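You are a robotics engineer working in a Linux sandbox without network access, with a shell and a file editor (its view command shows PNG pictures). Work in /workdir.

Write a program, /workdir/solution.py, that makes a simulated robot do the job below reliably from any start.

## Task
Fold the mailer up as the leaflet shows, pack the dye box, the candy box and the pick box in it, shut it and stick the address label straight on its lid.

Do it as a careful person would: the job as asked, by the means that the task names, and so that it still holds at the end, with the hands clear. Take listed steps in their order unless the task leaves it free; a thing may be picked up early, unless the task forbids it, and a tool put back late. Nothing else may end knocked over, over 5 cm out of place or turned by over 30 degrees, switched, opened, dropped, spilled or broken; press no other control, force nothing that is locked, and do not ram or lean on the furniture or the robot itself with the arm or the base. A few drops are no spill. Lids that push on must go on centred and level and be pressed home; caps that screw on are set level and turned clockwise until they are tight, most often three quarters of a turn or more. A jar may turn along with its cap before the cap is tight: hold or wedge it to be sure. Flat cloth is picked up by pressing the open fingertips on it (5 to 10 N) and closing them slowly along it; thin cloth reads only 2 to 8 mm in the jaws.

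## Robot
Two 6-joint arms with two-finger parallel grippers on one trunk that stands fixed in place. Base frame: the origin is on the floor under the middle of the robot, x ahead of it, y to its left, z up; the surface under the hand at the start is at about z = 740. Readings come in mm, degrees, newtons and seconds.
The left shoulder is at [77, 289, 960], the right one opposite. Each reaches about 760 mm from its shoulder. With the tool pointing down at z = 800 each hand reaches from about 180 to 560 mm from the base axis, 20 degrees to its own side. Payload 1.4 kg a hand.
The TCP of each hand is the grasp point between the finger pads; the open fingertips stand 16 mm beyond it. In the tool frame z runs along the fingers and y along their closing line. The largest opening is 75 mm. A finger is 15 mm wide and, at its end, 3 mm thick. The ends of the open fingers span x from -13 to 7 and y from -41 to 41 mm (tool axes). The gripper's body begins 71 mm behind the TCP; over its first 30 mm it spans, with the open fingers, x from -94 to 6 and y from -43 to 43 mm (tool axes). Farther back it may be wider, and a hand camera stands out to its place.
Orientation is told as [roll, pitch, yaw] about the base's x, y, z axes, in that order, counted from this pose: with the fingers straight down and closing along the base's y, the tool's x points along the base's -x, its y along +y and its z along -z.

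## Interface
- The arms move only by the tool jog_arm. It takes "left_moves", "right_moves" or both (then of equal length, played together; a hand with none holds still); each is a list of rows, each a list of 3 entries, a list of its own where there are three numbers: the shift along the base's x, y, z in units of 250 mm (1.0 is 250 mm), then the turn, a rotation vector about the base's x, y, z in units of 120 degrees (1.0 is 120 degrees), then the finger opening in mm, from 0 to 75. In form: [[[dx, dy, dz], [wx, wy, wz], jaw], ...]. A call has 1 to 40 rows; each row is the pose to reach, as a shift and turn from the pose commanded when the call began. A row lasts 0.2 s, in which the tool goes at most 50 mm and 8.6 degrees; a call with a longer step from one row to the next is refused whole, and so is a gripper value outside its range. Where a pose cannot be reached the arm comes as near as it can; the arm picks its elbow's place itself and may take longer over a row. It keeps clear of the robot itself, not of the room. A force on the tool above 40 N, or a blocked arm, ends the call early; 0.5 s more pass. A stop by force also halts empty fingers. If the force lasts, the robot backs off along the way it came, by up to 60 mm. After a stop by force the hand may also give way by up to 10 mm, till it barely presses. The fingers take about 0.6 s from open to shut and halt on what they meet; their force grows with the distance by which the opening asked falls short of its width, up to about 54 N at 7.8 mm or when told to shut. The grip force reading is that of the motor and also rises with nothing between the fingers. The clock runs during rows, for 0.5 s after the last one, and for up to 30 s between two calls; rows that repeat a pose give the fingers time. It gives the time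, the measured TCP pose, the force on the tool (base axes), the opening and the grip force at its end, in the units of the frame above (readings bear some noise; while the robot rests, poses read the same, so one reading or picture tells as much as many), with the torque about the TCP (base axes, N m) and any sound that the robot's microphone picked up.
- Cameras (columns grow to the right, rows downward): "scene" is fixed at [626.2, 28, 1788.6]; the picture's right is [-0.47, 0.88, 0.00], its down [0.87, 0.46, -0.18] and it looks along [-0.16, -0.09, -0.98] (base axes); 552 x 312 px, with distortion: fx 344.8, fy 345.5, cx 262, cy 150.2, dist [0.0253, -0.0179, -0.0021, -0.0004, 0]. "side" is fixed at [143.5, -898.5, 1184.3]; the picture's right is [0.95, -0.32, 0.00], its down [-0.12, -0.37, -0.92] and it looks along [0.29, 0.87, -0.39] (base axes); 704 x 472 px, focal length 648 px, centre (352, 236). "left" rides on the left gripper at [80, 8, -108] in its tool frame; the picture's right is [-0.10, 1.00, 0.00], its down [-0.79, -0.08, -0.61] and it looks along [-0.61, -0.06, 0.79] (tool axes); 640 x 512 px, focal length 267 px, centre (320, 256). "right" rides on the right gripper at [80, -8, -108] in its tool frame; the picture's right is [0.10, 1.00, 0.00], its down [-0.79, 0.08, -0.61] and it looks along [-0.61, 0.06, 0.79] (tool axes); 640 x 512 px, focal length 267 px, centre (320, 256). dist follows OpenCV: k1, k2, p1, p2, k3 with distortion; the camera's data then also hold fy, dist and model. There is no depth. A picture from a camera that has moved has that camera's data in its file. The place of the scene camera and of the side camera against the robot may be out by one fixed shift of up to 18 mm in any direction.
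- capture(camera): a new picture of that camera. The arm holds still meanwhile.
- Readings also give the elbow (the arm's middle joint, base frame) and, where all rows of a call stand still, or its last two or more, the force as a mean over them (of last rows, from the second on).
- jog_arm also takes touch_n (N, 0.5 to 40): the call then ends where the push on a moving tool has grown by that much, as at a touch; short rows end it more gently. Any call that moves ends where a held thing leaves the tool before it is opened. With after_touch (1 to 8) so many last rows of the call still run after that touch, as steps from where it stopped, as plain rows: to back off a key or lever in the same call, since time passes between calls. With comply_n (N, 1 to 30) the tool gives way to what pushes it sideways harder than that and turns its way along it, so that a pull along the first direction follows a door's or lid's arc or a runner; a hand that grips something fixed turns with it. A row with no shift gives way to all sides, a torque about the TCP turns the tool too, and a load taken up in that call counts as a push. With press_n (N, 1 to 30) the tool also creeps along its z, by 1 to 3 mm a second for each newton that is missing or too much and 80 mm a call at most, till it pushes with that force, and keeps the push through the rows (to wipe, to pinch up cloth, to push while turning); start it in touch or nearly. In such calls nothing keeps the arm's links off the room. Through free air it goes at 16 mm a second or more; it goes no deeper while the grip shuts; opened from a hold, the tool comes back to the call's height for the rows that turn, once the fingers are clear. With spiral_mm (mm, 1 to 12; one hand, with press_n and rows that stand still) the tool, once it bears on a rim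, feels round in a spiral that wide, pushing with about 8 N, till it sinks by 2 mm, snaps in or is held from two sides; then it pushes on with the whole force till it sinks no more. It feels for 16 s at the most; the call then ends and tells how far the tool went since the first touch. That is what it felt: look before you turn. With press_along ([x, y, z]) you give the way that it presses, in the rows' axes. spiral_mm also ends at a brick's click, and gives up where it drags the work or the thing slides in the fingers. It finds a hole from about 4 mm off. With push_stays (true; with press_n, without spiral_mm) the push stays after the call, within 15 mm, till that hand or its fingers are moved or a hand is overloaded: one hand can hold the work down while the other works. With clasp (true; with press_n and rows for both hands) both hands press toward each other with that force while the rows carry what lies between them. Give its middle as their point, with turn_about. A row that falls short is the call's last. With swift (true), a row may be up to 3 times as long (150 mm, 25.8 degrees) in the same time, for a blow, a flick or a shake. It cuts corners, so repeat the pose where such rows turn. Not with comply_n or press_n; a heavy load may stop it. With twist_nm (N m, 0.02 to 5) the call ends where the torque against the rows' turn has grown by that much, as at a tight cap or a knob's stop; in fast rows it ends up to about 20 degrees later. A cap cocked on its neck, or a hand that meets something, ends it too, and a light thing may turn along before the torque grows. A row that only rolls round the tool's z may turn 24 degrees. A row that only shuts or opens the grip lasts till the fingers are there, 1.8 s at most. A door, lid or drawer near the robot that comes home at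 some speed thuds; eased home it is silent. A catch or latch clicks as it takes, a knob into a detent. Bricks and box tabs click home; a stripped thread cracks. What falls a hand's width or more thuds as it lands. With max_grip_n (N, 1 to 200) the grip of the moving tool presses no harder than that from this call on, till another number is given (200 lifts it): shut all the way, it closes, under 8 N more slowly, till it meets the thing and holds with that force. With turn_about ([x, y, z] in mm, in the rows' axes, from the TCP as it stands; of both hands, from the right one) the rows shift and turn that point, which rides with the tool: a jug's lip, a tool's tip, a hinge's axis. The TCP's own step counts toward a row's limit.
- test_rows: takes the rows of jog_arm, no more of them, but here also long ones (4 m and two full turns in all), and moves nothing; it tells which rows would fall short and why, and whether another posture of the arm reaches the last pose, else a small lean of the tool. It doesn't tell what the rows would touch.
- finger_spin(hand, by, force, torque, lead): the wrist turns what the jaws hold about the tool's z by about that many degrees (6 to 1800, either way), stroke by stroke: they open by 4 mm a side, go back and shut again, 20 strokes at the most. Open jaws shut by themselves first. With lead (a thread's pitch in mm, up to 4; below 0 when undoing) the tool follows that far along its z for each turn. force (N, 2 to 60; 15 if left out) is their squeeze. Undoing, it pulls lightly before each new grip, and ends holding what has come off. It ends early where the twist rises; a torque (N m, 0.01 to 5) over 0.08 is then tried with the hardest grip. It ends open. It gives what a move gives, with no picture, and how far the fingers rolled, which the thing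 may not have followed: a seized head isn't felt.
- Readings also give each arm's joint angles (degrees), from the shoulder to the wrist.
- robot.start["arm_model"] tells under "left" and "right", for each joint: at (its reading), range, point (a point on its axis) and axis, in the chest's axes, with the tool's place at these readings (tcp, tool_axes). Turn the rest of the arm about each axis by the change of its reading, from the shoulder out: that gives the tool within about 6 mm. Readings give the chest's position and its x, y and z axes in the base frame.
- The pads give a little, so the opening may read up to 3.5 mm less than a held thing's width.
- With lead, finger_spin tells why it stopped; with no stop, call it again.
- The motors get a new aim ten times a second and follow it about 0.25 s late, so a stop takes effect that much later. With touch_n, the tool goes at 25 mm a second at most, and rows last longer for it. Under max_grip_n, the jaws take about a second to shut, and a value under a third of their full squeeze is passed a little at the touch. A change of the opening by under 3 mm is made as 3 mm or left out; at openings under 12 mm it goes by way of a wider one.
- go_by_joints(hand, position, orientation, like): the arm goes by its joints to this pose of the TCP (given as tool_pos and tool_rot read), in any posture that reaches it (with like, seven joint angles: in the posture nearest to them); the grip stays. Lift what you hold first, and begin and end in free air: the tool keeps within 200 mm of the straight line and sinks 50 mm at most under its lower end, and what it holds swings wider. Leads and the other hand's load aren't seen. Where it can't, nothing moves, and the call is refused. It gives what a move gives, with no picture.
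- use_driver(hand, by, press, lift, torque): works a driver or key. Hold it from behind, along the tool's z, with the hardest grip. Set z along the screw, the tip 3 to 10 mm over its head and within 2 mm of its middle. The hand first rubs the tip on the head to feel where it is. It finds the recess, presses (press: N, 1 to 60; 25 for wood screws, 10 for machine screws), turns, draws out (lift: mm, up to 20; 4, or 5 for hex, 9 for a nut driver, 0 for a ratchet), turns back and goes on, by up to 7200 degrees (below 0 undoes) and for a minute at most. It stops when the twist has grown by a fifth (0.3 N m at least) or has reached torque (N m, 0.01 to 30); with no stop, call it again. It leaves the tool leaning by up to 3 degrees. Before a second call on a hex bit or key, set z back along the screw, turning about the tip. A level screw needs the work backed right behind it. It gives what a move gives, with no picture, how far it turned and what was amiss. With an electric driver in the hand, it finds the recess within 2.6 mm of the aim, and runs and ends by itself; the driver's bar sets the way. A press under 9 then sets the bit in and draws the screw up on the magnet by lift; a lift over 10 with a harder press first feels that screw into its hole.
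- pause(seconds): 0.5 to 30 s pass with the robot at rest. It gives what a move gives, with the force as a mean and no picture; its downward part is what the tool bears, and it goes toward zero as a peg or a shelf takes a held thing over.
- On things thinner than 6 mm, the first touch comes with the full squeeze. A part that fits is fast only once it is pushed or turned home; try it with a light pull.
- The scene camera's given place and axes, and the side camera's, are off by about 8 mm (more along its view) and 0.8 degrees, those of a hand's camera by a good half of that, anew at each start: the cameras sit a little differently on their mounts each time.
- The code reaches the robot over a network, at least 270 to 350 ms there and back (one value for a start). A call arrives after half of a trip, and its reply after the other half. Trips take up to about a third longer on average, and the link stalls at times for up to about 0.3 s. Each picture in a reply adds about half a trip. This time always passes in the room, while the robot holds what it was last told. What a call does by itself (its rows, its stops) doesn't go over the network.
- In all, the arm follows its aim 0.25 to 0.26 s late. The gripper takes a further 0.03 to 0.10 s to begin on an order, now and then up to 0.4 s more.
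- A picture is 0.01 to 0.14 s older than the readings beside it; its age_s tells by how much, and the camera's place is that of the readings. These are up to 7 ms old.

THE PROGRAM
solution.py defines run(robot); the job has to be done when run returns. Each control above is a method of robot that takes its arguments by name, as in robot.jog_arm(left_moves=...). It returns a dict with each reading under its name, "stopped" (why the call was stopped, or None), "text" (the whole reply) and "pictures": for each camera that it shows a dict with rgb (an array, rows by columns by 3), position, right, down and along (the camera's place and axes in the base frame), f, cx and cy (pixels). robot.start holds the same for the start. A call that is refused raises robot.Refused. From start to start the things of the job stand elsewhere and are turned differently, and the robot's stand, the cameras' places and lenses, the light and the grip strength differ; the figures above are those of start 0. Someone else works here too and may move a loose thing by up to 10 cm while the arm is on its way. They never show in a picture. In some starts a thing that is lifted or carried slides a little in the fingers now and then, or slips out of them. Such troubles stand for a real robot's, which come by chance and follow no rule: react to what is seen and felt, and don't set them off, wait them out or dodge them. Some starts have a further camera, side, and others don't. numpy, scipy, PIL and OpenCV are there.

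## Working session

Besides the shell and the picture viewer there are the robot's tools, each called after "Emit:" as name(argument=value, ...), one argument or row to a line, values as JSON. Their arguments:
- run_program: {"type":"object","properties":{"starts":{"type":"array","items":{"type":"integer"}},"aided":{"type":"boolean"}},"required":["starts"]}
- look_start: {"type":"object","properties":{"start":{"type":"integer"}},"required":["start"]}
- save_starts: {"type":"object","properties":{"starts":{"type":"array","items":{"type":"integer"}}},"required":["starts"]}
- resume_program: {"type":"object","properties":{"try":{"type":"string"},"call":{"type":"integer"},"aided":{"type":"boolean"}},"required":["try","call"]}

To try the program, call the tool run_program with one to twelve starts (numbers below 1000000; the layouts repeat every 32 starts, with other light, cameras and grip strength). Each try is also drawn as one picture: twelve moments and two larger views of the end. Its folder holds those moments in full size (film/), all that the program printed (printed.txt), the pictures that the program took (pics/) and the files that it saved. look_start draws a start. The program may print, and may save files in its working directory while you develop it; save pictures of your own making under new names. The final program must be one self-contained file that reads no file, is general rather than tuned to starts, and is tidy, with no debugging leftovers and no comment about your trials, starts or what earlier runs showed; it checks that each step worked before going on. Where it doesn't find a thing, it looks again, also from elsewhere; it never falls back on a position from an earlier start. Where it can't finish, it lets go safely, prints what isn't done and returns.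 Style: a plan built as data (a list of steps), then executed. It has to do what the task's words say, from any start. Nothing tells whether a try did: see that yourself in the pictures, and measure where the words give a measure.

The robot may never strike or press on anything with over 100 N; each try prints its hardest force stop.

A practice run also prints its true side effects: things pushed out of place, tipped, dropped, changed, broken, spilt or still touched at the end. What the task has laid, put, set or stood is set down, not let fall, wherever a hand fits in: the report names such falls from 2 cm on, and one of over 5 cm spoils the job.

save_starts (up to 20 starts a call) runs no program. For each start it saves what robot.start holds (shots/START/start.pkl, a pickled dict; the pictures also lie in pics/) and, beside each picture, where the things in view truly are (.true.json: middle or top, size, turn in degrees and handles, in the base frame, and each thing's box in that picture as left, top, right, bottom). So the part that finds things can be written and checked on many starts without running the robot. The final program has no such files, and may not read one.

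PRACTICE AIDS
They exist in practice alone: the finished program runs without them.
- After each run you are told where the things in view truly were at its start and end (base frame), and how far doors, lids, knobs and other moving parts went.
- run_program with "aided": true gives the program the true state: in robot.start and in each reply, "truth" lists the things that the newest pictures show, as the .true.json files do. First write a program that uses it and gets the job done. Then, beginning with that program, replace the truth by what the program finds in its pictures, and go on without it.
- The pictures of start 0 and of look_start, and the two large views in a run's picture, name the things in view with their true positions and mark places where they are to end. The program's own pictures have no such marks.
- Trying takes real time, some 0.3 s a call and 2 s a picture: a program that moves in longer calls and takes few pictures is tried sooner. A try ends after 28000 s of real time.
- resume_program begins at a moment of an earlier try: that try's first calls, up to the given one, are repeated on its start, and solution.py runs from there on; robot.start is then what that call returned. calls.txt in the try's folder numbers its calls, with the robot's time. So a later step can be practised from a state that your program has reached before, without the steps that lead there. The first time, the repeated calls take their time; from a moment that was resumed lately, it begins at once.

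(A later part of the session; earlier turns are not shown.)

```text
   look 76 n 459 share 0.54 
   look 79 n 471 share 0.52 
   look 86 n 494 share 0.53 
   look 89 n 504 share 0.43 
   look 90 n 511 share 0.51 
   look 91 n 513 share 0.55 
17:n515    look 93 n 518 share 0.49 
   look 94 n 520 share 0.51 
   look 97 n 531 share 0.52 
18:n540    look 101 n 550 share 0.37 L 10/-0
   look 101 n 550 share 0.37 L 10/-0
   look 102 n 552 share 0.36 L 9/-0
   look 102 n 552 share 0.35 L 9/-0
   look 102 n 552 share 0.28 L 19/-0
   look 102 n 552 share 0.18 L 20/-0
   look 103 n 554 share 0.35 L 9/-0
   look 103 n 554 share 0.35 L 9/-0
   look 104 n 566 share 0.58 L -21/-2 RLW 21/nan
   look 106 n 575 share 0.34 L 11/-1
   look 106 n 575 share 0.15 L 0/-1
   look 107 n 577 share 0.34 L 11/-1
   look 107 n 577 share 0.34 L 11/-1
   look 107 n 577 share 0.35 L -2/-1
   look 107 n 577 share 0.35 L -2/-1
   look 108 n 578 share 0.34 L -2/-1
   look 108 n 578 share 0.31 L 23/-1
19:n590    look 112 n 602 share 0.46 L 2/-1
   look 113 n 604 share 0.42 L 2/-1
   look 113 n 604 share 0.41 L 2/-1
   look 114 n 606 share 0.42 L 2/-1
20:n618    look 117 n 628 share 0.50 L 23/-0 TF 92/nan
21:n649    look 122 n 653 share 0.54 L 0/-1
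22:n677 23:n687 24:n706    find_label_over p131 (([8.5, -1.2], 0.0), 'true', (([8.0, -2.1], -1.0), 811.0))
25:n739
end M 408,-40,-89 d-2,2,0 LIW=98 LWT=81 LFE=90 RIW=99 RWT=81 ROW=90 RBE=90 RLW=89 RFE=90 FW=89 LOW=90 BW=91 LBE=90 LLW=89 L=91 TF=88 real 2755

start 100: the program ran to its end; ended at 1560 s after 710 calls; force stops 0; side effects: none; picture: runs/138_start100/film.png
truly, at the start (base frame, mm): mailer middle [340.0, -74.0, 741.0], turned -57.0 degrees; dye box middle [239.0, 252.0, 748.0], turned -1.0 degrees; mailer inside top [343.0, -72.0, 743.0], turned -57.0 degrees; candy box middle [354.0, 263.0, 748.0], turned 7.0 degrees; pick box middle [340.0, -382.0, 748.0], turned 66.0 degrees; address label middle [516.0, -380.0, 815.0], turned -90.0 degrees; mailer right front ear middle [330.0, -231.0, 741.0], turned to -0.0 degrees (shut 90.0, open 0.0); mailer right outer wall middle [414.0, -191.0, 741.0], turned to -0.0 degrees (shut 90.0, open 0.0); mailer right wall top middle [435.0, -223.0, 741.0], turned to 0.0 degrees (shut 90.0, open 0.0); mailer left wall top middle [244.0, 75.0, 741.0], turned to 0.0 degrees (shut 90.0, open 0.0); mailer left outer wall middle [265.0, 42.0, 741.0], turned to -0.0 degrees (shut 90.0, open 0.0); mailer left inner wall middle [224.0, 106.0, 741.0], turned to 0.0 degrees (shut 90.0, open 0.0); mailer right inner wall middle [455.0, -255.0, 741.0], turned to 0.0 degrees (shut 90.0, open 0.0); mailer left back ear middle [350.0, 82.0, 741.0], turned to 0.0 degrees (shut 90.0, open 0.0); mailer left front ear middle [194.0, -18.0, 741.0], turned to -0.0 degrees (shut 90.0, open 0.0); mailer front wall middle [261.0, -125.0, 741.0], turned to 0.0 degrees (shut 90.0, open 0.0)
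truly, at the end (base frame, mm): mailer middle [381.0, -266.0, 741.0], turned -146.0 degrees; address label middle [384.0, -266.0, 811.0], turned -145.0 degrees; mailer right wall top middle [298.0, -322.0, 812.0], turned to 83.3 degrees (shut 90.0, open 0.0); mailer lid middle [382.0, -267.0, 810.0], turned to 90.9 degrees (shut 90.0, open 0.0); mailer right lid wing middle [305.0, -319.0, 783.0], turned to 89.2 degrees (shut 90.0, open 0.0); mailer right inner wall middle [302.0, -320.0, 778.0], turned to 96.1 degrees (shut 90.0, open 0.0); mailer right outer wall middle [296.0, -324.0, 777.0], turned to 89.6 degrees (shut 90.0, open 0.0); fresh egg middle [290.0, 357.0, 772.0], turned -90.0 degrees; mailer back wall middle [414.0, -315.0, 777.0], turned to 91.0 degrees (shut 90.0, open 0.0); fresh egg middle [290.0, 419.0, 772.0], turned -90.0 degrees; fresh egg middle [218.0, 357.0, 772.0], turned -90.0 degrees; mailer tuck flap middle [350.0, -220.0, 776.0], turned to 88.8 degrees (shut 90.0, open 0.0); mailer front wall middle [348.0, -217.0, 776.0], turned to 89.3 degrees (shut 90.0, open 0.0); fresh egg middle [218.0, 419.0, 772.0], turned -90.0 degrees; cooker lid middle [437.0, 428.0, 778.0], turned -88.0 degrees; fresh egg middle [290.0, 481.0, 772.0], turned -90.0 degrees
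truly, parts that move: mailer right front ear turns from 90 (shut) to 0 (open) degrees: -0 at the start, -44.9 to 157.1 on the way, 89.5 at the end; mailer right outer wall turns from 90 (shut) to 0 (open) degrees: -0 at the start, -1.2 to 90.4 on the way, 89.6 at the end; mailer right wall top turns from 90 (shut) to 0 (open) degrees: 0 at the start, -1.1 to 97.5 on the way, 83.3 at the end; mailer left wall top turns from 90 (shut) to 0 (open) degrees: 0 at the start, -1.1 to 97.9 on the way, 81.8 at the end; mailer left outer wall turns from 90 (shut) to 0 (open) degrees: -0 at the start, -0.7 to 90.3 on the way, 89.7 at the end; mailer left inner wall turns from 90 (shut) to 0 (open) degrees: 0 at the start, 0 to 110.2 on the way, 97.6 at the end; mailer right inner wall turns from 90 (shut) to 0 (open) degrees: 0 at the start, 0 to 111 on the way, 96.1 at the end; mailer left back ear turns from 90 (shut) to 0 (open) degrees: 0 at the start, 0 to 158.5 on the way, 89.5 at the end
0:n51 1:n141 2:n158 3:n171    look 48 n 226 share 0.94 LBE 93/87
   look 49 n 230 share 0.95 LBE 93/87
4:n230 5:n246    look 52 n 251 share 0.81 RBE 93/88
6:n269 7:n316 8:n333 9:n350 10:n357 11:n368 12:n379 13:n381 14:n400 15:n435 16:n473 17:n495 18:n518 19:n540 20:n562 21:n591    (forced miss)
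   look 105 n 615 share 0.50 L 29/18
   look 106 n 617 share 0.54 L 30/18
   look 107 n 620 share 0.69 L 6/nan TF 92/70
22:n658 23:n668 Could not stick the label on: a pose is out of reach
   n 677 ['stick_label:2462', '__enter__:141', 'held_down:1645']
   look 117 n 689 share 0.46 
   look 118 n 691 share 0.44 
   look 118 n 691 share 0.42 
   look 119 n 693 share 0.37 
   look 119 n 693 share 0.37 
Could not stick the label on: a pose is out of reach
   n 698 ['stick_label:2462', '__enter__:141', 'held_down:1645']
FAILED 24 n 708 RuntimeError('step') []
end M 386,-273,-146 d5,-7,-0 RFE=90 ROW=90 RWT=83 RIW=96 FW=89 LLW=89 RBE=90 LBE=90 LOW=90 LWT=82 BW=91 LIW=98 LFE=90 L=91 RLW=89 TF=89 real 2457
```

```bash
cd /workdir; ls; ls src; wc -l src/*.py; ls runs | tail -15
```

```text
__pycache__
build.py
calfit.py
chk.py
cl.py
comp.py
dev.py
dry.py
e1.py
ed.py
ev.py
exp.py
exp2.py
exp3.py
geo.py
job.py
kin.py
lib.py
montage.py
ms.py
off.py
old
ops.py
ops2.py
ops3.py
ops4.py
ops5.py
ops6.py
ops7.py
ops8.py
ops9.py
palm.py
pics
probe_an.py
rect.py
reg.py
regress.py
rig.py
runs
scenes.py
shots
solution.py
solution_fallback.py
src
st.py
start0
states
survey.py
t.py
t1.py
t2.py
t3.py
t4.py
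t5.py
tabs.py
tops.py
truths.py
v
vis.py
a_geometry.py
b_arm.py
c_mailer.py
d_view.py
d_view2.py
e_rig.py
f_survey.py
g_place.py
h_fold.py
i_fold.py
j_pack.py
k_shut.py
l_label.py
z_plan.py
   121 src/a_geometry.py
   386 src/b_arm.py
   126 src/c_mailer.py
   272 src/d_view.py
   127 src/d_view2.py
   109 src/e_rig.py
   129 src/f_survey.py
   107 src/g_place.py
   149 src/h_fold.py
   374 src/i_fold.py
   305 src/j_pack.py
   179 src/k_shut.py
    99 src/l_label.py
    67 src/z_plan.py
  2550 total
137_start88
137_start94
137_start95
138_start100
138_start103
138_start104
138_start107
138_start114
138_start117
138_start118
138_start119
138_start120
138_start121
138_start122
138_start97
```

```bash
cd /workdir; cat src/l_label.py; cat src/z_plan.py
```

```text
# ---------------------------------------------------------------- the label

LID_TOP = 72
ON_LABEL = Spot((-25, 8, LID_TOP), ry(38) @ rz(-45))     # for the left hand, just beyond the right one's fingers
OVER_LID = Spot((80, 18, 172), ry(25))
LABEL_BEND = vec(34, -16, LABEL_HEIGHT)     # where the label leaves the feeder, at the fingers
FREE_END, OVERLAP = 31.7, 13                # how far it stands out from there, and how much of that the fingers take


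def under_label(lean, angle, jaw):
    """The lower finger under the label's free edge, which it has bent up by an angle; in the label's frame."""
    return Spot(LABEL_BEND + rx(-angle) @ (0, -FREE_END, 0), rx(lean) @ rz(90), jaw, finger=-1).backed(-OVERLAP)


def label_hold(lean, peeled=0):
    """The fingers shut on the label's free end, with the label peeled up sideways by an angle."""
    hold, pivot = under_label(lean, 90 - lean, 0), vec(16, 0, LABEL_HEIGHT)
    return replace(hold, tip=pivot + ry(-peeled) @ (hold.tip - pivot), turn=ry(-peeled) @ hold.turn)


def label_on_lid(above, jaw=0, back=0):
    """The same hold, with the label over the middle of the lid."""
    return Spot((34, -12 - back, LID_TOP + above), rx(68) @ rz(90), jaw).backed(FREE_END - OVERLAP)


def labelling_work(job):
    return done_by(job.rig.right, [label_on_lid(1), label_on_lid(60, back=40)], ON_LABEL)


def look_for_label(job, hand):
    """Finds the label on its feeder anew from close by, or else from farther up."""
    last = job.label
    for distance, radius in ((200, 130), (300, 260)):
        view = job.picture_of(hand, last, LABEL_HEIGHT, distance)
        place = find_label([view], Chart.around(last, radius, 2.0))
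        if place:
            job.label = place
            return look_for_label(job, hand) if place.distance(last) > 50 else None
    raise Trouble("the label is not to be found")


def take_label(job):
    """Pinches the label's free corner and peels it off the feeder."""
    hand = job.rig.right
    rest(hand.other)
    look_for_label(job, hand)

    def spots(lean):
        around = under_label(lean, -16, 42)
        return [around.shifted(v=-40, z=80), around.shifted(v=-35), around, label_hold(lean, peeled=20)]

    lean = max(range(40, 76, 5), key=lambda lean: min(hand.leeway(spots(lean), job.label), 8) - abs(lean - 55) / 10)
    above, before, around, _ = spots(lean)
    with hand.working_in(job.label):
        hand.travel(above)
        hand.go(before, rest=1)
        hand.go(around, speed=50, rest=2)
        hand.go(*[under_label(lean, angle, 42) for angle in np.linspace(-16, 90 - lean, 8)], speed=25, rest=1)
        hand.go(*[under_label(lean, 90 - lean, jaw) for jaw in np.linspace(42, 0, 10)], rest=5, max_grip_n=200)
        hand.go(label_hold(lean, peeled=10), label_hold(lean, peeled=20).shifted(z=4), speed=10, spin=10, rest=2)
        hand.go(label_hold(lean, peeled=20).shifted(z=25), label_hold(lean).shifted(v=-20, z=90), speed=30, rest=1)
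    view = job.rig.shoot(hand)
    if view.cover([job.label.to_base(rectangle(LABEL, LABEL, LABEL_HEIGHT))], (white(view) - 0.5) * view.open) > 0:
        raise Trouble("the label has stayed on the feeder")


def stick_label(job):
    """Lays the label on the lid. The left hand holds it down while the right one draws out from under it."""
    left, right = job.rig.hands
    job.look(left, BEFORE.shifted(z=60))
    rest(left)
    right.travel(label_on_lid(100), 120)
    right.go(label_on_lid(55), speed=60, rest=3)
    right.go(label_on_lid(8), speed=20, rest=2)
    right.go(label_on_lid(1).pressing(2), speed=20, rest=4)
    with held_down(left, ON_LABEL.pressing(10)):
        right.go(label_on_lid(3, 10), rest=4)
        right.go(label_on_lid(13, 10, 25), speed=20, rest=2)
        right.go(label_on_lid(40, 10, 45).shifted(35), speed=80)
    rest(right)


def press_label(job):
    """Sees that the label lies straight on the lid, and presses it down all over."""
    hand = job.rig.right
    job.look(hand, BEFORE.shifted(z=60))
    label = find_label_over(job.picture(hand, OVER_LID), job.mailer, LID_TOP)
    if not label or abs(label.yaw - job.mailer.yaw) > 10 or label.distance(job.mailer) > 40:
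        raise Trouble("the label does not lie straight on the lid")
    spots = [Spot((u, v, LID_TOP + 1), rx(10)) for v in (0, 32, -32) for u in (0, 32, -32)]
    with hand.working_in(label):
        hand.travel(spots[0].shifted(z=50))
        for spot in spots:
            hand.go(spot.shifted(z=14), speed=80)
            hand.go(spot.shifted(z=4), spot.pressing(9), speed=40, rest=3)
            hand.go(spot.shifted(z=14), speed=80)
    rest(hand)


# ---------------------------------------------------------------- the plan

PLAN = [
    ("look round", survey, ()),
    ("lay the blank out", lay_out, ()),
    ("fold the right back ear", fold_back_ear, ("right",)),
    ("crease the right inner wall", crease_inner_wall, ("right",)),
    ("fold the left back ear", fold_back_ear, ("left",)),
    ("crease the left inner wall", crease_inner_wall, ("left",)),
    ("crease the front wall", crease_front_wall, ()),
    ("fold the front wall", fold_front_wall, ()),
    ("fold the right front ear", fold_front_ear, ("right",)),
    ("fold the left front ear", fold_front_ear, ("left",)),
    ("lift the back wall", raise_back_wall, ("left", BACK_WALL[1])),
    ("raise the back wall", raise_back_wall, ("right", BACK_WALL[2])),
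    ("stand the back wall up", raise_back_wall, ("left", BACK_WALL[3])),
    ("set the back wall upright", set_back_wall_upright, ()),
    ("roll the right wall", fold_right_wall, ()),
    ("roll the left wall", fold_left_wall, ()),
    ("pack the dye box", pack_box, ("dye box",)),
    ("pack the candy box", pack_box, ("candy box",)),
    ("pack the pick box", pack_box, ("pick box",)),
    ("fold the right wing", fold_wing, ("right",)),
    ("fold the left wing", fold_wing, ("left",)),
    ("fold the tuck flap", fold_flap, ()),
    ("shut the lid", shut_lid, ()),
    ("take the label", take_label, ()),
    ("stick the label on", stick_label, ()),
    ("press the label down", press_label, ()),
]


def let_go(job):
    """Opens the fingers a little and takes the hands up, clear of the work, but for one that keeps the back wall up."""
    for hand in job.rig.hands:
        for _ in range(0 if hand is job.keeper else 3):
            try:
                hand.nudge((0, 0, 4), speed=20, max_grip_n=200)
                hand.leave(min(75, hand.opening + 28), np.clip(180 - hand.spot().tip[2], 1, 70))
                rest(hand)
                break
            except Trouble as trouble:
                print(f"While letting go: {trouble}")


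def perform(job, title, action, arguments, attempts=3):
    """Does one step of the plan, and begins it anew if it goes wrong. Tells whether it is done."""
    for _ in range(attempts):
        try:
            action(job, *[getattr(job.rig, str(argument), argument) for argument in arguments])
            return True
        except Trouble as trouble:
            print(f"Could not {title}: {trouble}")
            let_go(job)
    return False


def run(robot):
    job = Job(robot)
    for index, step in enumerate(PLAN):
        if not perform(job, *step):
            job.keeper = None
            let_go(job)
            print("Not done:", ", ".join(title for title, _, _ in PLAN[index:]))
            return
```

```bash
cd /workdir; cat src/k_shut.py
```

```text
# ---------------------------------------------------------------- shutting the lid

LID_HINGE = vec(0, 59, 71.6)
LID_LENGTH = 114.4
AGAINST_FRONT = Spot((0, -63, 30), rx(32) @ ry(35) @ rz(90))
AGAINST_BACK = Spot((15, 67, 45), ry(62))


def wing_push(angle, lid=59.0, radius=40):
    """One finger behind the standing lid, the other against the back of a wing."""
    across = np.interp(angle, (0, 90, 150), (3.4, 2, HALF))
    u, v = vec(92.5, lid) + radius * polar(-angle) + across * polar(90 - angle)
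    jaw = max(0, lid + HALF + np.interp(angle, (100, 135), (12, 0)) - v)
    return Spot((u, v, 138), ry(68) @ rz(90), jaw, (-np.interp(angle, (0, 90, 160), (0, 5, 3)), 0, 0), -1)


def flap_hold(flap, lid, jaw=0):
    """The fingers on both faces of the tuck flap. Both angles count from upright, toward the robot."""
    return Spot(LID_HINGE + (45, 0, 0) + rx(lid) @ (0, 0, LID_LENGTH) + rx(flap) @ (0, 0, 36), rx(flap) @ ry(45) @ rz(90), jaw)


def flap_push(angle, lid, above=0):
    """One finger behind the lid, the other on top of the folded flap."""
    point = rx(angle) @ (0, HALF, 44)
    jaw = HALF + np.interp(angle, (60, 110), (8, 0)) - point[1]
    tip = LID_HINGE + (25, 0, 0) + rx(lid) @ (point + (0, 0, LID_LENGTH + above + 2.5))
    return Spot(tip, rx(lid) @ ry(25) @ rz(90), jaw, (0, 0, -np.interp(angle, (50, 100, 150), (0, 9, 7))), -1)


def tucking(lid, flap, back, radius, force=0, spare=0, above=0):
    """One finger on the lid so far from the flap's crease, the other on the flap, which they keep folded."""
    along = polar(lid + 90)
    crease = LID_HINGE[1:] + LID_LENGTH * along
    on_flap = crease + radius * polar(lid + flap + 90) + HALF * polar(lid + flap)
    span = crease - back * along + (HALF + spare) * polar(lid) - on_flap
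    turn = rx(math.degrees(math.atan2(span[1], span[0]))) @ ry(12 + 13 * max(0, 1 - lid / 40)) @ rz(90)
    return Spot((10, *(on_flap + above * along)), turn, np.hypot(*span), (0, 0, -force), -1)


def on_lid(lid, v, force, back, jaw=72):
    """The far finger on the lid."""
    return Spot((10, v, 74 + (59 - v) * math.tan(math.radians(90 - lid))), rx(back) @ ry(12) @ rz(90), jaw, (0, 0, -force), 1)


def closing_work(job):
    left, right = job.rig.hands
    each = [ON_FRONT, wing_push(-12, radius=80), wing_push(-22), wing_push(158)]
    shutting = [flap_hold(0, 0).backed(60), flap_hold(78, -20), flap_push(60, 0, 25), tucking(0, 90, 0, 44, above=20),
                tucking(67, 112, 43, 36)]
    return packing_work(job) + done_by(left, each + [AGAINST_FRONT]) + done_by(right, each + shutting) + labelling_work(job)


def lid_lean(job):
    return job.angle("lid") + job.angle("back wall") - 90


@contextmanager
def held_by_front(hand):
    """The hand holds the mailer by its front wall meanwhile."""
    take_wall(hand, ON_FRONT, 85)
    yield
    release_wall(hand)


def look_from_front(job, hand, spans=None):
    rest(hand.other)
    job.look(hand, BEFORE, {"lid": (-15, 25), **(spans or {})})


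def fold_wing(job, hand):
    """Bends a wing of the lid well beyond upright, so that it stays standing."""
    crease = f"{hand.name} lid wing"
    for _ in range(5):
        look_from_front(job, hand.other, {crease: (-15, 110)})
        angle = job.angle(crease)
        if angle > 76:
            return
        if bring_mailer(job):
            continue
        with held_by_front(hand.other):
            job.look(hand, BESIDE, {"lid": (-15, 25)})
            lid = 59 - 66.4 * math.tan(math.radians(lid_lean(job)))
            hand.travel(wing_push(angle - 12, lid, 85))
            hand.go(wing_push(angle - 22, lid), speed=80, rest=1)
            hand.go(*[wing_push(turned, lid) for turned in np.linspace(angle - 10, 90, 8)], speed=40, rest=1)
            hand.go(*[wing_push(turned, lid) for turned in np.linspace(100, 160, 7)], speed=30, rest=8)
            hand.go(*[wing_push(turned, lid) for turned in np.linspace(160, 70, 7)], wing_push(60, lid, 70), speed=50, rest=1)
            hand.nudge((0, 0, 60), speed=120)
            job.mailer.angles[crease] = 88
            rest(hand)
    raise Trouble(f"the {crease} does not stay folded")


def fold_flap(job):
    hand = job.rig.right
    look_from_front(job, hand.other)
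    with held_by_front(hand.other):
        for _ in range(5):
            job.look(hand, BESIDE, {"lid": (-15, 25), "tuck flap": (-15, 110)})
            lid, flap = lid_lean(job), job.angle("tuck flap")
            if flap > 78:
                rest(hand)
                return
            if flap < 45:
                around = flap_hold(lid + flap, lid, 44)
                hand.travel(around.backed(70))
                hand.go(around, speed=80, rest=1)
                hand.pinch(flap_hold(lid + flap, lid))
                hand.go(*[flap_hold(*angles) for angles in np.linspace((lid + flap, lid), (78, lid - 20), 8)], rest=8)
                hand.go(*[flap_hold(*angles) for angles in np.linspace((78, lid - 20), (52, 0), 4)])
                hand.grip(30)
                hand.go(flap_hold(52, 0, 30).backed(70))
                job.mailer.angles["tuck flap"] = 58
            else:
                hand.travel(flap_push(flap, lid, 50))
                hand.go(flap_push(flap, lid, 25))
                hand.go(*[flap_push(turned, lid) for turned in np.linspace(flap, 150, 10)], speed=30, rest=6)
                hand.go(*[flap_push(turned, lid) for turned in np.linspace(150, 70, 7)], flap_push(70, lid, 40), speed=60)
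                job.mailer.angles["tuck flap"] = 84
        raise Trouble("the tuck flap does not stay folded")


def lid_lowering(start, end):
    return [tucking(lid, 113, 20 + 0.35 * lid, 44 - 0.1 * lid, 5) for lid in np.linspace(start, end, 5)]


def take_lid(job, hand):
    """Sets one finger on the lid and folds the flap further with the other."""
    lid, flap = lid_lean(job), min(90, job.angle("tuck flap"))
    hand.travel(tucking(lid, flap, 0, 44, spare=10, above=50))
    hand.go(tucking(lid, flap, 0, 44, spare=10, above=15))
    hand.go(tucking(lid, flap + 10, 10, 44, 3, 8), tucking(lid, 108, 17, 44, 5, 4), tucking(lid, 113, 20, 44, 5), speed=30, rest=2)


def tuck_in(job, hand):
    """Brings the lid down with its flap held folded, and lets the flap go once it is behind the front wall."""
    hand.go(*lid_lowering(lid_lean(job), 55), speed=40, rest=1)
    hand.go(*[tucking(lid, 112, 20 + 0.35 * lid, 44 - 0.12 * lid, 5) for lid in (61, 67)], speed=30, rest=1)
    hand.go(*[on_lid(lid, -5, 6, back, jaw) for lid, back, jaw in np.linspace((68.5, 23, 48), (70, 11, 72), 8)], speed=30, rest=1)
    hand.go(on_lid(80, -10, 5, 5), on_lid(90, -12, 14, 0), speed=30, rest=3)
    hand.nudge((0, 0, 60), speed=120)
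    job.mailer.angles.update({"lid": 90, "tuck flap": 90})


def shut_from_upright(job):
    """The right hand shuts the lid. While the lid's crease resists, the left one keeps the mailer from sliding forward."""
    left, right = job.rig.hands
    take_lid(job, right)
    left.travel(AGAINST_FRONT.backed(50))
    left.go(AGAINST_FRONT, speed=60, rest=1)
    right.go(*lid_lowering(lid_lean(job), 34), speed=40, rest=1)
    job.mailer.angles["lid"] = 34
    left.go(*[AGAINST_FRONT.shifted(*shift) for shift in ((0, -28, -10), (90, -28, -10), (160, -20, 50))], speed=120)
    rest(left)
    tuck_in(job, right)


def shut_from_ajar(job):
    """The left hand shuts a lid that is already bent, while the right one keeps the mailer from sliding back."""
    left, right = job.rig.hands
    right.travel(AGAINST_BACK.shifted(v=12, z=80))
    right.go(AGAINST_BACK.shifted(v=12), AGAINST_BACK, speed=60, rest=1)
    take_lid(job, left)
    tuck_in(job, left)
    right.go(AGAINST_BACK.shifted(v=12), AGAINST_BACK.shifted(v=12, z=80), speed=80)


def shut_lid(job):
    left, right = job.rig.hands
    for _ in range(4):
        look_from_front(job, left, {"lid": (-15, 95)})
        rest(left)
        job.look(right, ASIDE, {"lid": (-15, 95), "tuck flap": (50, 110)})
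        if job.angle("lid") > 85:
            return
        (shut_from_ajar if job.angle("lid") > 25 else shut_from_upright)(job)
    raise Trouble("the lid does not stay shut")
```

```bash
cd /workdir; cat src/a_geometry.py src/b_arm.py
```

```text
"""Folds the mailer, packs the three boxes in it, shuts it and sticks the address label on its lid.

Lengths are in mm, angles in degrees and forces in N. Hand poses are written for the right hand in a
frame on the table (u to the right, v away from the robot, z up) and are mirrored for the left hand.
"""
import copy
import itertools
import math
import re
from contextlib import contextmanager, suppress
from dataclasses import dataclass, replace

import cv2
import numpy as np
from scipy import ndimage
from scipy.spatial.transform import Rotation

TABLE = 740.0
UPRIGHT = np.eye(3)


class Trouble(Exception):
    """A step did not go as it should."""


class OutOfReach(Trouble):
    """A hand did not get to where it was sent."""


# ---------------------------------------------------------------- geometry

def vec(*values):
    return np.array(values, float)


def rotation(vector):
    return cv2.Rodrigues(np.radians(np.asarray(vector, float)))[0]


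def rotation_vector(matrix):
    return Rotation.from_matrix(matrix).as_rotvec(degrees=True)


def rx(angle):
    return rotation((angle, 0, 0))


def ry(angle):
    return rotation((0, angle, 0))


def rz(angle):
    return rotation((0, 0, angle))


def polar(angle):
    return vec(math.cos(math.radians(angle)), math.sin(math.radians(angle)))


def wrap(angle, period=360):
    return (angle + period / 2) % period - period / 2


def corners(*spans):
    return np.array(list(itertools.product(*spans)), float)


def rectangle(length, width, height=0, shift=0):
    return vec((1, 1, 0), (-1, 1, 0), (-1, -1, 0), (1, -1, 0)) * vec(length, width, 0) / 2 + vec(0, shift, height)


def dense(polygons, step=12):
    """Points along the outlines of polygons."""
    return np.vstack([np.linspace(start, end, 1 + int(np.linalg.norm(end - start) / step), endpoint=False)
                      for polygon in polygons for start, end in zip(polygon, np.roll(polygon, -1, axis=0))])


@dataclass
class Frame:
    """A place on the table. At a yaw of -90 its v axis points straight away from the robot."""
    x: float
    y: float
    yaw: float = -90.0

    @property
    def origin(self):
        return vec(self.x, self.y, TABLE)

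    @property
    def axes(self):
        return rz(self.yaw)

    def to_base(self, points):
        return np.asarray(points, float) @ self.axes.T + self.origin

    def to_local(self, points):
        return (np.asarray(points, float) - self.origin) @ self.axes

    def place(self):
        return Frame(self.x, self.y, self.yaw)

    def put(self, other):
        self.x, self.y, self.yaw = other.x, other.y, other.yaw

    def distance(self, other):
        return math.hypot(self.x - other.x, self.y - other.y)


def climb(score, start, steps, rounds=3):
    """Pattern search for the highest score near start."""
    best, steps = np.array(start, float), np.array(steps, float)
    top = score(best)
    for _ in range(rounds):
        for _ in range(12):
            trials = [best + sign * step for step in np.diag(steps) for sign in (1, -1)]
            scores = [score(trial) for trial in trials]
            if max(scores) <= top:
                break
            best, top = trials[int(np.argmax(scores))], max(scores)
        steps /= 2
    return best, top


# ---------------------------------------------------------------- arms

TIP = 16.0                                              # fingertips beyond the TCP
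WRIST = vec(44, 0, 166.3)                               # the TCP from the wrist, in tool axes
CAMERA_PITCH = 37.7
DOWN = (0, 0, -1)
LEVEL = np.diag([-1.0, 1.0, -1.0])                      # tool axes at roll, pitch, yaw = 0
PLAIN = vec((0, -1, 0), (-1, 0, 0), (0, 0, -1))         # the same in a frame at a yaw of -90
JOINT_RANGE = vec((-148, 173), (-88, 118), (22, 175), (-88, 88), (2, 178), (-118, 118))
STIFFNESS = vec(320, 320, 320, 36, 15, 12)              # N m per radian
SAG = vec(0, 1.5, 0.8, 3.1, 8.0, 1.7)                   # bend beyond the readings, per metre of the hand's lever
FOOT = corners((120, 170), range(-450, 451, 30), (TABLE + 70, TABLE + 118))     # the robot's foot, which the arms keep off
FINGER = ((16, -5.5, 2), (-6, -29, 5.5), (-28, -56, 14), (-44, -94, 23), (-55, -94, 24.5))  # z, least x, thickness


def forward(side, angles):
    """TCP, tool axes, joint points and joint axes of the left (side 1) or right (side -1) arm."""
    y = 300 * side
    points = vec((60, y, 960), (80, y, 960), (80, y, 1224), (20, y, 1469), (20, y, 1543), (20, y, 1543))
    axes = vec((0, 0, -side), (0, 1, 0), (0, 1, 0), (0, 1, 0), (-side, 0, 0), (0, 1, 0))
    turn, shift = UPRIGHT, np.zeros(3)
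    for i, angle in enumerate(angles):
        step = rotation(axes[i] * angle)
        placed = turn @ points[i] + shift
        axes[i], turn = turn @ axes[i], turn @ step
        shift, points[i] = placed - turn @ points[i], placed
    return turn @ vec(64, 133.7 * side, 1543) + shift, turn @ vec((1, 0, 0), (0, 0, -side), (0, side, 0)), points, axes


def inverse(side, position, axes):
    """Joint angles for a tool pose, or None beyond the arm's length."""
    wx, wy, wz = (position - axes @ WRIST - (60, 300 * side, 960)).tolist()
    (xx, yx, zx), (xy, yy, zy), (xz, yz, zz) = axes.tolist()
    swing = math.atan2(wy, wx)
    cos, sin = math.cos(swing), math.sin(swing)
    pitch = math.atan2(zx * cos + zy * sin, zz) % math.tau
    out, up = math.hypot(wx, wy) - 20 - 74 * math.sin(pitch), wz - 74 * math.cos(pitch)
    upper, fore = 264, math.hypot(60, 245)
    bend = (out ** 2 + up ** 2 - upper ** 2 - fore ** 2) / (2 * upper * fore)
    if abs(bend) > 1:
        return None
    bend = math.acos(bend)
    shoulder = math.atan2(out, up) - math.atan2(fore * math.sin(bend), upper + fore * math.cos(bend))
    elbow = bend + math.atan2(60, 245)
    tilt = math.acos(max(-1, min(1, side * (zx * sin - zy * cos))))
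    a, b, c = cos * math.cos(pitch), sin * math.cos(pitch), -math.sin(pitch)
    roll = side * math.atan2(a * yx + b * yy + c * yz, a * xx + b * xy + c * xz)
    return np.degrees((-side * swing, shoulder, elbow, pitch - shoulder - elbow, tilt, roll))


def leeway(side, position, axes):
    """How far the joints stay within their ranges."""
    angles = inverse(side, position, axes)
    if angles is None:
        return -60.0
    return min((angles - JOINT_RANGE[:, 0]).min(), (JOINT_RANGE[:, 1] - angles).min())


def within_reach(side, position, axes):
    """The pose itself, or the nearest one pitched or rolled about the fingertips that the arm reaches."""
    if leeway(side, position, axes) > 0.5:
        return position, axes
    tip = position + TIP * axes[:, 2]
    across = vec(300 * side - tip[1], tip[0] - 60, 0)
    for angle, axis, sign in itertools.product(range(1, 50), (across / np.linalg.norm(across), axes[:, 2]), (1, -1)):
        turned = rotation(axis * angle * sign) @ axes
        if leeway(side, tip - TIP * turned[:, 2], turned) > 0.5:
            return tip - TIP * turned[:, 2], turned
    raise OutOfReach("a pose is out of reach")


def levers(side, angles, point=None):
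    """Joint torques in N m per newton at a point, or else at the hand's centre of mass."""
    position, axes, points, joint_axes = forward(side, angles)
    point = position - axes @ (30, 0, 85) if point is None else point
    return np.cross(joint_axes, (point - points) / 1000)


class Calibration:
    """How an arm truly stands: shift and turn of its base, joint offsets, shift and turn of its camera."""
    USUAL = vec(1.8, 0, -1, 0, -1, 0, 0, 0.2, 0.1, 0.1, 0, 0, 0, 0, 0, 0, 0, 0)
    SPREAD = vec(9, 2.5, 1, 0.35, 0.5, 0.4, 0.5, 0.5, 0.4, 1.9, 1.6, 2.8, 3, 3.5, 12, 0.4, 0.4, 0.4)

    def __init__(self, side, values=USUAL):
        self.side, self.values, self.offsets = side, values, values[6:12]
        self.mount = np.r_[ry(-CAMERA_PITCH) @ values[12:15], values[15:]]
        shoulder = vec(60, 300 * side, 960)
        self.turn = rotation(values[3:6])
        self.shift = values[:3] + shoulder - self.turn @ shoulder

    def bend(self, angles):
        return self.offsets + SAG * (levers(self.side, angles) @ DOWN)

    def true_pose(self, angles):
        """TCP, tool axes and joint points at these joint readings."""
        position, axes, points, _ = forward(self.side, angles + self.bend(angles))
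        return self.turn @ position + self.shift, self.turn @ axes, points @ self.turn.T + self.shift

    def readings(self, position, axes):
        """The joint readings at which the tool truly has this pose, or a near one."""
        angles = inverse(self.side, *within_reach(self.side, self.turn.T @ (position - self.shift), self.turn.T @ axes))
        return angles - self.bend(angles)

    def camera_pose(self, view):
        """Where the hand's camera truly was for a picture."""
        (read, read_axes), (position, axes, _) = forward(self.side, view.angles)[:2], self.true_pose(view.angles)
        position = position + axes @ (read_axes.T @ (view.given.position - read) + self.mount[:3])
        return position, axes @ rotation(self.mount[3:]) @ read_axes.T @ view.given.axes

    def fingertip_pixels(self, view):
        """Where the open fingertips show in a picture."""
        position, axes = forward(self.side, view.angles)[:2]
        camera = view.given.moved(np.r_[axes @ self.mount[:3], axes @ self.mount[3:]])
        return camera.project(corners((6,), (-39.2, 39.2), (15.5,)) @ axes.T + position)


def gripper_parts(jaw):
    """The gripper as convex sets of points in tool axes: finger pieces, body, motor and camera."""
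    parts = [np.vstack([corners((x, 6.5), (sign * jaw / 2, sign * (jaw / 2 + thick)), (z,)) for z, x, thick in pair])
             for pair in zip(FINGER, FINGER[1:]) for sign in (1, -1)]
    motor = vec(*[(*(30 * polar(angle) - (44, 0)), z) for angle in range(0, 360, 45) for z in (-81, -205)])
    return parts + [corners((-94, 7), (-43, 43), (-53, -81)), motor, corners((-15, 108), (-20, 20), (-106, -140))]


def gap(points, side, position, axes, jaw):
    """How far the gripper and the wrist's motor are from the nearest of these points; negative if one is within them."""
    half = max(43, jaw / 2 + 24)
    middles = vec((-11, 0, 5), (-25, 0, -17), (-44, 0, -54), (-44, 0, -160), (46, 0, -123))
    sizes = vec((18, jaw / 2 + 6, 11), (32, jaw / 2 + 14, 11), (51, half, 27), (30, 30, 80), (62, 20, 17))
    wrist = position - axes @ WRIST
    out = np.cross(axes[:, 2], (300 * side - wrist[1], wrist[0] - 60, 0))
    out /= np.linalg.norm(out)
    motor = np.abs((points - wrist - 52 * out) @ np.c_[out, axes[:, 2], np.cross(out, axes[:, 2])]) - (52, 33, 33)
    beyond = np.vstack([motor, *(np.abs((points - position) @ axes - middles[:, None]) - sizes[:, None])])
    return (np.linalg.norm(np.maximum(beyond, 0), axis=1) + np.minimum(beyond.max(axis=1), 0)).min()


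def between(start, end, step, turn_step):
    """Evenly spaced poses after one pose up to another."""
    shift, turn = end[0] - start[0], rotation_vector(end[1] @ start[1].T)
    count = math.ceil(max(np.linalg.norm(shift) / step, np.linalg.norm(turn) / turn_step, 1e-6))
    return [(start[0] + share * shift, rotation(share * turn) @ start[1]) for share in np.arange(1, count + 1) / count]


@dataclass
class Spot:
    """A pose of the hand, given by where a fingertip is."""
    tip: tuple
    turn: np.ndarray = None     # from fingers down, closing along u
    jaw: float = 0
    push: tuple = (0, 0, 0)     # force that the tip is to exert
    finger: int = 0             # which tip: 0 midway; unturned, 1 is the outer and -1 the inner one
    grip: float = None          # opening to ask for, where the card is to keep the fingers at jaw

    def __post_init__(self):
        self.tip = np.array(self.tip, float)
        self.turn = UPRIGHT if self.turn is None else self.turn

    def shifted(self, u=0, v=0, z=0):
        return replace(self, tip=self.tip + (u, v, z))

    def backed(self, distance):
        """The same pose, drawn back along the fingers."""
        return replace(self, tip=self.tip + distance * self.turn[:, 2])

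    def centred(self):
        """The same pose, given by the point between the fingertips."""
        return replace(self, tip=self.tip - self.turn[:, 0] * self.finger * self.jaw / 2, finger=0)

    def raised(self):
        """Higher by as much as a leaning fingertip's corner hangs below its middle."""
        return self.shifted(z=6 * abs(self.turn[2, 1]))

    def pressing(self, force):
        return replace(self, push=(0, 0, -force))

    def opened(self, jaw):
        return replace(self, jaw=jaw, grip=None)


class Hand:
    """One arm. It keeps track of its commanded pose and allows for the give of its joints."""

    def __init__(self, rig, name, frame):
        self.rig, self.name, self.frame = rig, name, frame
        self.side = 1 if name == "left" else -1
        self.mirror = np.diag([-self.side, 1.0, 1.0])
        self.calibration, self.wood = Calibration(self.side), None
        self.slip = None    # where the fingers last lost what they held
        self.aim, self.sure, self.jaw = self.reading(), True, min(75.0, self.opening)

    @property
    def other(self):
        return self.rig.right if self.side == 1 else self.rig.left

    @property
    def opening(self):
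        return self.rig.last[self.name + "_opening"]

    @property
    def force(self):
        return np.linalg.norm(self.rig.last[self.name + "_contact_force"])

    @contextmanager
    def working_in(self, frame):
        usual, self.frame = self.frame, frame
        try:
            yield
        finally:
            self.frame = usual

    def reading(self):
        turn = Rotation.from_euler("xyz", self.rig.last[self.name + "_tool_rot"], degrees=True).as_matrix()
        return vec(*self.rig.last[self.name + "_tool_pos"]), turn @ LEVEL

    def angles(self):
        return inverse(self.side, *self.reading())

    def true_pose(self):
        return self.calibration.true_pose(self.angles())

    def spot(self, finger=0):
        """Where the hand is now, in its frame."""
        position, axes = self.true_pose()[:2]
        turn = self.mirror @ self.frame.axes.T @ axes @ np.diag([1, -self.side, 1]) @ PLAIN.T
        tip = self.mirror @ self.frame.to_local(position) + turn @ vec(finger * self.opening / 2, 0, -TIP)
        return Spot(tip, turn, self.opening, finger=finger, grip=self.jaw)

    def pose(self, spot, frame=None):
        """TCP and tool axes for a spot."""
        frame = frame or self.frame
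        centre = spot.tip - spot.turn @ vec(spot.finger * spot.jaw / 2, 0, -TIP)
        axes = frame.axes @ self.mirror @ spot.turn @ PLAIN @ np.diag([1, -self.side, 1])
        return frame.to_base(self.mirror @ centre), axes

    def leeway(self, spots, frame=None):
        return min(leeway(self.side, *self.pose(spot, frame)) for spot in spots)

    def command(self, spot, frame=None):
        """The pose and opening to command so that the hand comes to the spot and pushes as it says."""
        frame = frame or self.frame
        angles = self.calibration.readings(*self.pose(spot, frame))
        position, axes = forward(self.side, angles)[:2]
        tip = position + axes @ (0, self.side * spot.finger * spot.jaw / 2, TIP)
        torque = levers(self.side, angles, tip) @ frame.axes @ self.mirror @ spot.push
        position, axes = forward(self.side, angles + np.degrees(torque / STIFFNESS))[:2]
        return position, axes, spot.jaw if spot.grip is None else spot.grip

    def push(self):
        """The force that the fingertips exert, from how far the joints trail their command."""
        position, axes = self.reading()
        angles, aimed = self.angles(), inverse(self.side, *within_reach(self.side, *self.aim))
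        weight = 1 / vec(1, 1, 1, 0.15, 0.1, 0.1)
        lever = levers(self.side, angles, position + TIP * axes[:, 2]) * weight[:, None]
        force = np.linalg.lstsq(lever, np.radians(aimed - angles) * STIFFNESS * weight, rcond=None)[0]
        return self.mirror @ self.frame.axes.T @ force

    def go(self, *spots, **options):
        return self.follow([self.command(spot) for spot in spots], **options)

    def risk(self, pose, jaw, obstacles):
        """Grows as a pose comes near to obstacles or to the ends of the joints' ranges."""
        return max(0, 25 - gap(obstacles, self.side, *pose, jaw)) ** 2 + 30 * max(0, 2 - leeway(self.side, *pose))

    def travel(self, spot, speed=240, rest=0):
        """Goes to a spot through free air, over or round the mailer and the other hand."""
        mailer, obstacles = self.rig.mailer, self.rig.obstacles(self)
        start, goal, jaw = self.true_pose()[:2], self.pose(spot), max(spot.jaw, self.opening)

        def moved(pose, height, out=-np.inf, front=np.inf):
            u, v, z = self.mirror @ mailer.to_local(pose[0])
            return mailer.to_base(self.mirror @ (max(u, out), min(v, front), max(z, height))), pose[1]

        def cost(way):
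            legs = list(zip([start] + way, way + [goal]))
            if max(np.linalg.norm(rotation_vector(a[1] @ b[1].T)) for a, b in legs) > 160:
                return np.inf
            return sum(self.risk(pose, jaw, obstacles) + 3 for leg in legs for pose in between(*leg, 30, 12))

        end = self.command(spot)
        halfway = forward(self.side, (self.angles() + self.calibration.readings(*goal)) / 2)[1]
        ways = [[], [((start[0] + goal[0]) / 2, halfway)]]
        for height in (120, 200, 260):
            first, last = moved(start, height), moved(goal, height)
            ways += [[first], [last], [first, last], [first, ((first[0] + last[0]) / 2, halfway), last],
                     [first, moved(start, height, 290), moved(goal, height, 290), last]]
            ways += [[first, (moved(start, height, 280, -50)[0], axes), last] for axes in (start[1], goal[1], halfway)]
        vias = [(*forward(self.side, self.calibration.readings(*pose))[:2], self.jaw) for pose in min(ways, key=cost)]
        self.follow(vias + [end], speed=speed, rest=rest)
        if not self.sure:
            self.anchor()
            self.follow([end], speed=speed, rest=rest)

    def grip(self, jaw, rest=3, **options):
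        return self.follow([(*self.aim, jaw)], rest=rest, **options)

    def nudge(self, shift, **options):
        return self.follow([(self.aim[0] + shift, self.aim[1], self.jaw)], **options)

    def follow(self, goals, speed=200, spin=40, rest=0, **options):
        """Moves through commanded poses, then stands still for so many rows. Returns what was heard."""
        rows = [(*within_reach(self.side, *pose), goal[2])
                for start, goal in zip([self.aim] + goals, goals) for pose in between(start, goal, speed / 5, spin / 5)]
        rows += rows[-1:] * rest
        heard = ""
        while rows:
            rows = [(*pose, rows[0][2]) for pose in between(self.aim, rows[0], 49, 8.4)[:-1]] + rows
            done = self.send(rows[:40], options)
            rows, heard = rows[done:], heard + str(self.rig.last.get("heard") or "")
        return heard

    def send(self, rows, options):
        """One jog call. Returns how many of the rows are done."""
        start, start_axes = self.aim
        moves = [[((position - start) / 250).tolist(), (rotation_vector(axes @ start_axes.T) / 120).tolist(), float(jaw)]
                 for position, axes, jaw in rows]
        reply = self.rig.call("jog_arm", **{self.name + "_moves": moves}, **options)
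        stopped = str(reply["stopped"] or "")
        row = re.search(r"row (\d+)", stopped)
        done = min(max(int(row.group(1)), 1), len(rows)) if row else len(rows)
        position, axes, self.jaw = rows[done - 1]
        reached = self.reading()
        if "press_n" in options:
            position, self.sure = vec(*position[:2], reached[0][2] - max(0, reply[self.name + "_contact_force"][2]) / 2), False
        self.aim = position, axes
        for hand in self.rig.hands if stopped else ():
            hand.aim, hand.sure = hand.reading(), False
        if "left the tool" in stopped:
            self.slip = Frame(*reached[0][:2])
        elif stopped:
            raise Trouble(f"the {self.name} hand was stopped: {stopped}")
        if "out of reach" in reply["text"]:
            short = max(np.linalg.norm(position - reached[0]), 2.5 * np.linalg.norm(rotation_vector(axes @ reached[1].T)))
            self.aim, self.sure = reached if short > 14 else self.aim, False
            if short > 28:
                raise OutOfReach(f"the {self.name} hand does not get to where it is sent")
        return done

    def miss(self, spot, speed=60):
        """Goes to a spot in free air. Returns how far the joints' friction keeps the tip from it."""
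        self.go(spot, speed=speed, rest=2)
        return np.clip(spot.tip - self.spot(spot.finger).tip, -7, 7)

    def settle(self, spot):
        """Lowers the fingertips till they press as the spot says. Returns how much higher than the spot that is."""
        height, touch = 3.0, [spot.pressing(0).shifted(z=-3)] * 2
        for _ in range(4):
            self.go(*touch, spot.shifted(z=height), speed=30, rest=1)
            excess, touch = spot.push[2] - self.push()[2] - 3, []
            if abs(excess) < 3:
                break
            height += np.clip(excess / 4, -3, 3)
        return height

    def pinch(self, spot, **options):
        """Shuts the fingers on card."""
        self.go(spot, rest=4, max_grip_n=200, **options)
        if self.opening < 1:
            raise Trouble(f"the {self.name} hand missed the card")

    def swing(self, spots, force, frames=itertools.repeat(None), **options):
        """Moves on from the first spot through the others while it presses the work down on the table."""
        goals = [self.command(spot, frame) for spot, frame in zip(spots, frames)]
        sunk = vec(0, 0, self.aim[0][2] - goals[0][0][2])
        return self.follow([(position + sunk, axes, jaw) for position, axes, jaw in goals[1:]], speed=60, spin=25,
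                           press_n=force, press_along=DOWN, **options)

    def leave(self, jaw=24, distance=90):
        """Lets go and draws back along the fingers, or upward if the robot's foot is near."""
        self.grip(jaw, max_grip_n=200)
        back = -distance * self.aim[1][:, 2]
        clear = gap(FOOT, self.side, self.aim[0] + back, self.aim[1], jaw) > 20
        with suppress(OutOfReach):
            self.nudge(back if clear else (0, 0, 0.8 * distance), speed=150, rest=1)
        self.anchor()

    def anchor(self):
        """Makes the commanded pose certain again after pressing. The hand has to be in free air."""
        position, axes = self.reading()
        angles = Rotation.from_matrix(axes @ LEVEL).as_euler("xyz", degrees=True)
        with suppress(Trouble):
            self.rig.call("go_by_joints", hand=self.name, position=position.tolist(), orientation=angles.tolist(),
                          like=self.rig.last[self.name + "_joint angles"])
            self.aim, self.sure = (position, axes), True
```

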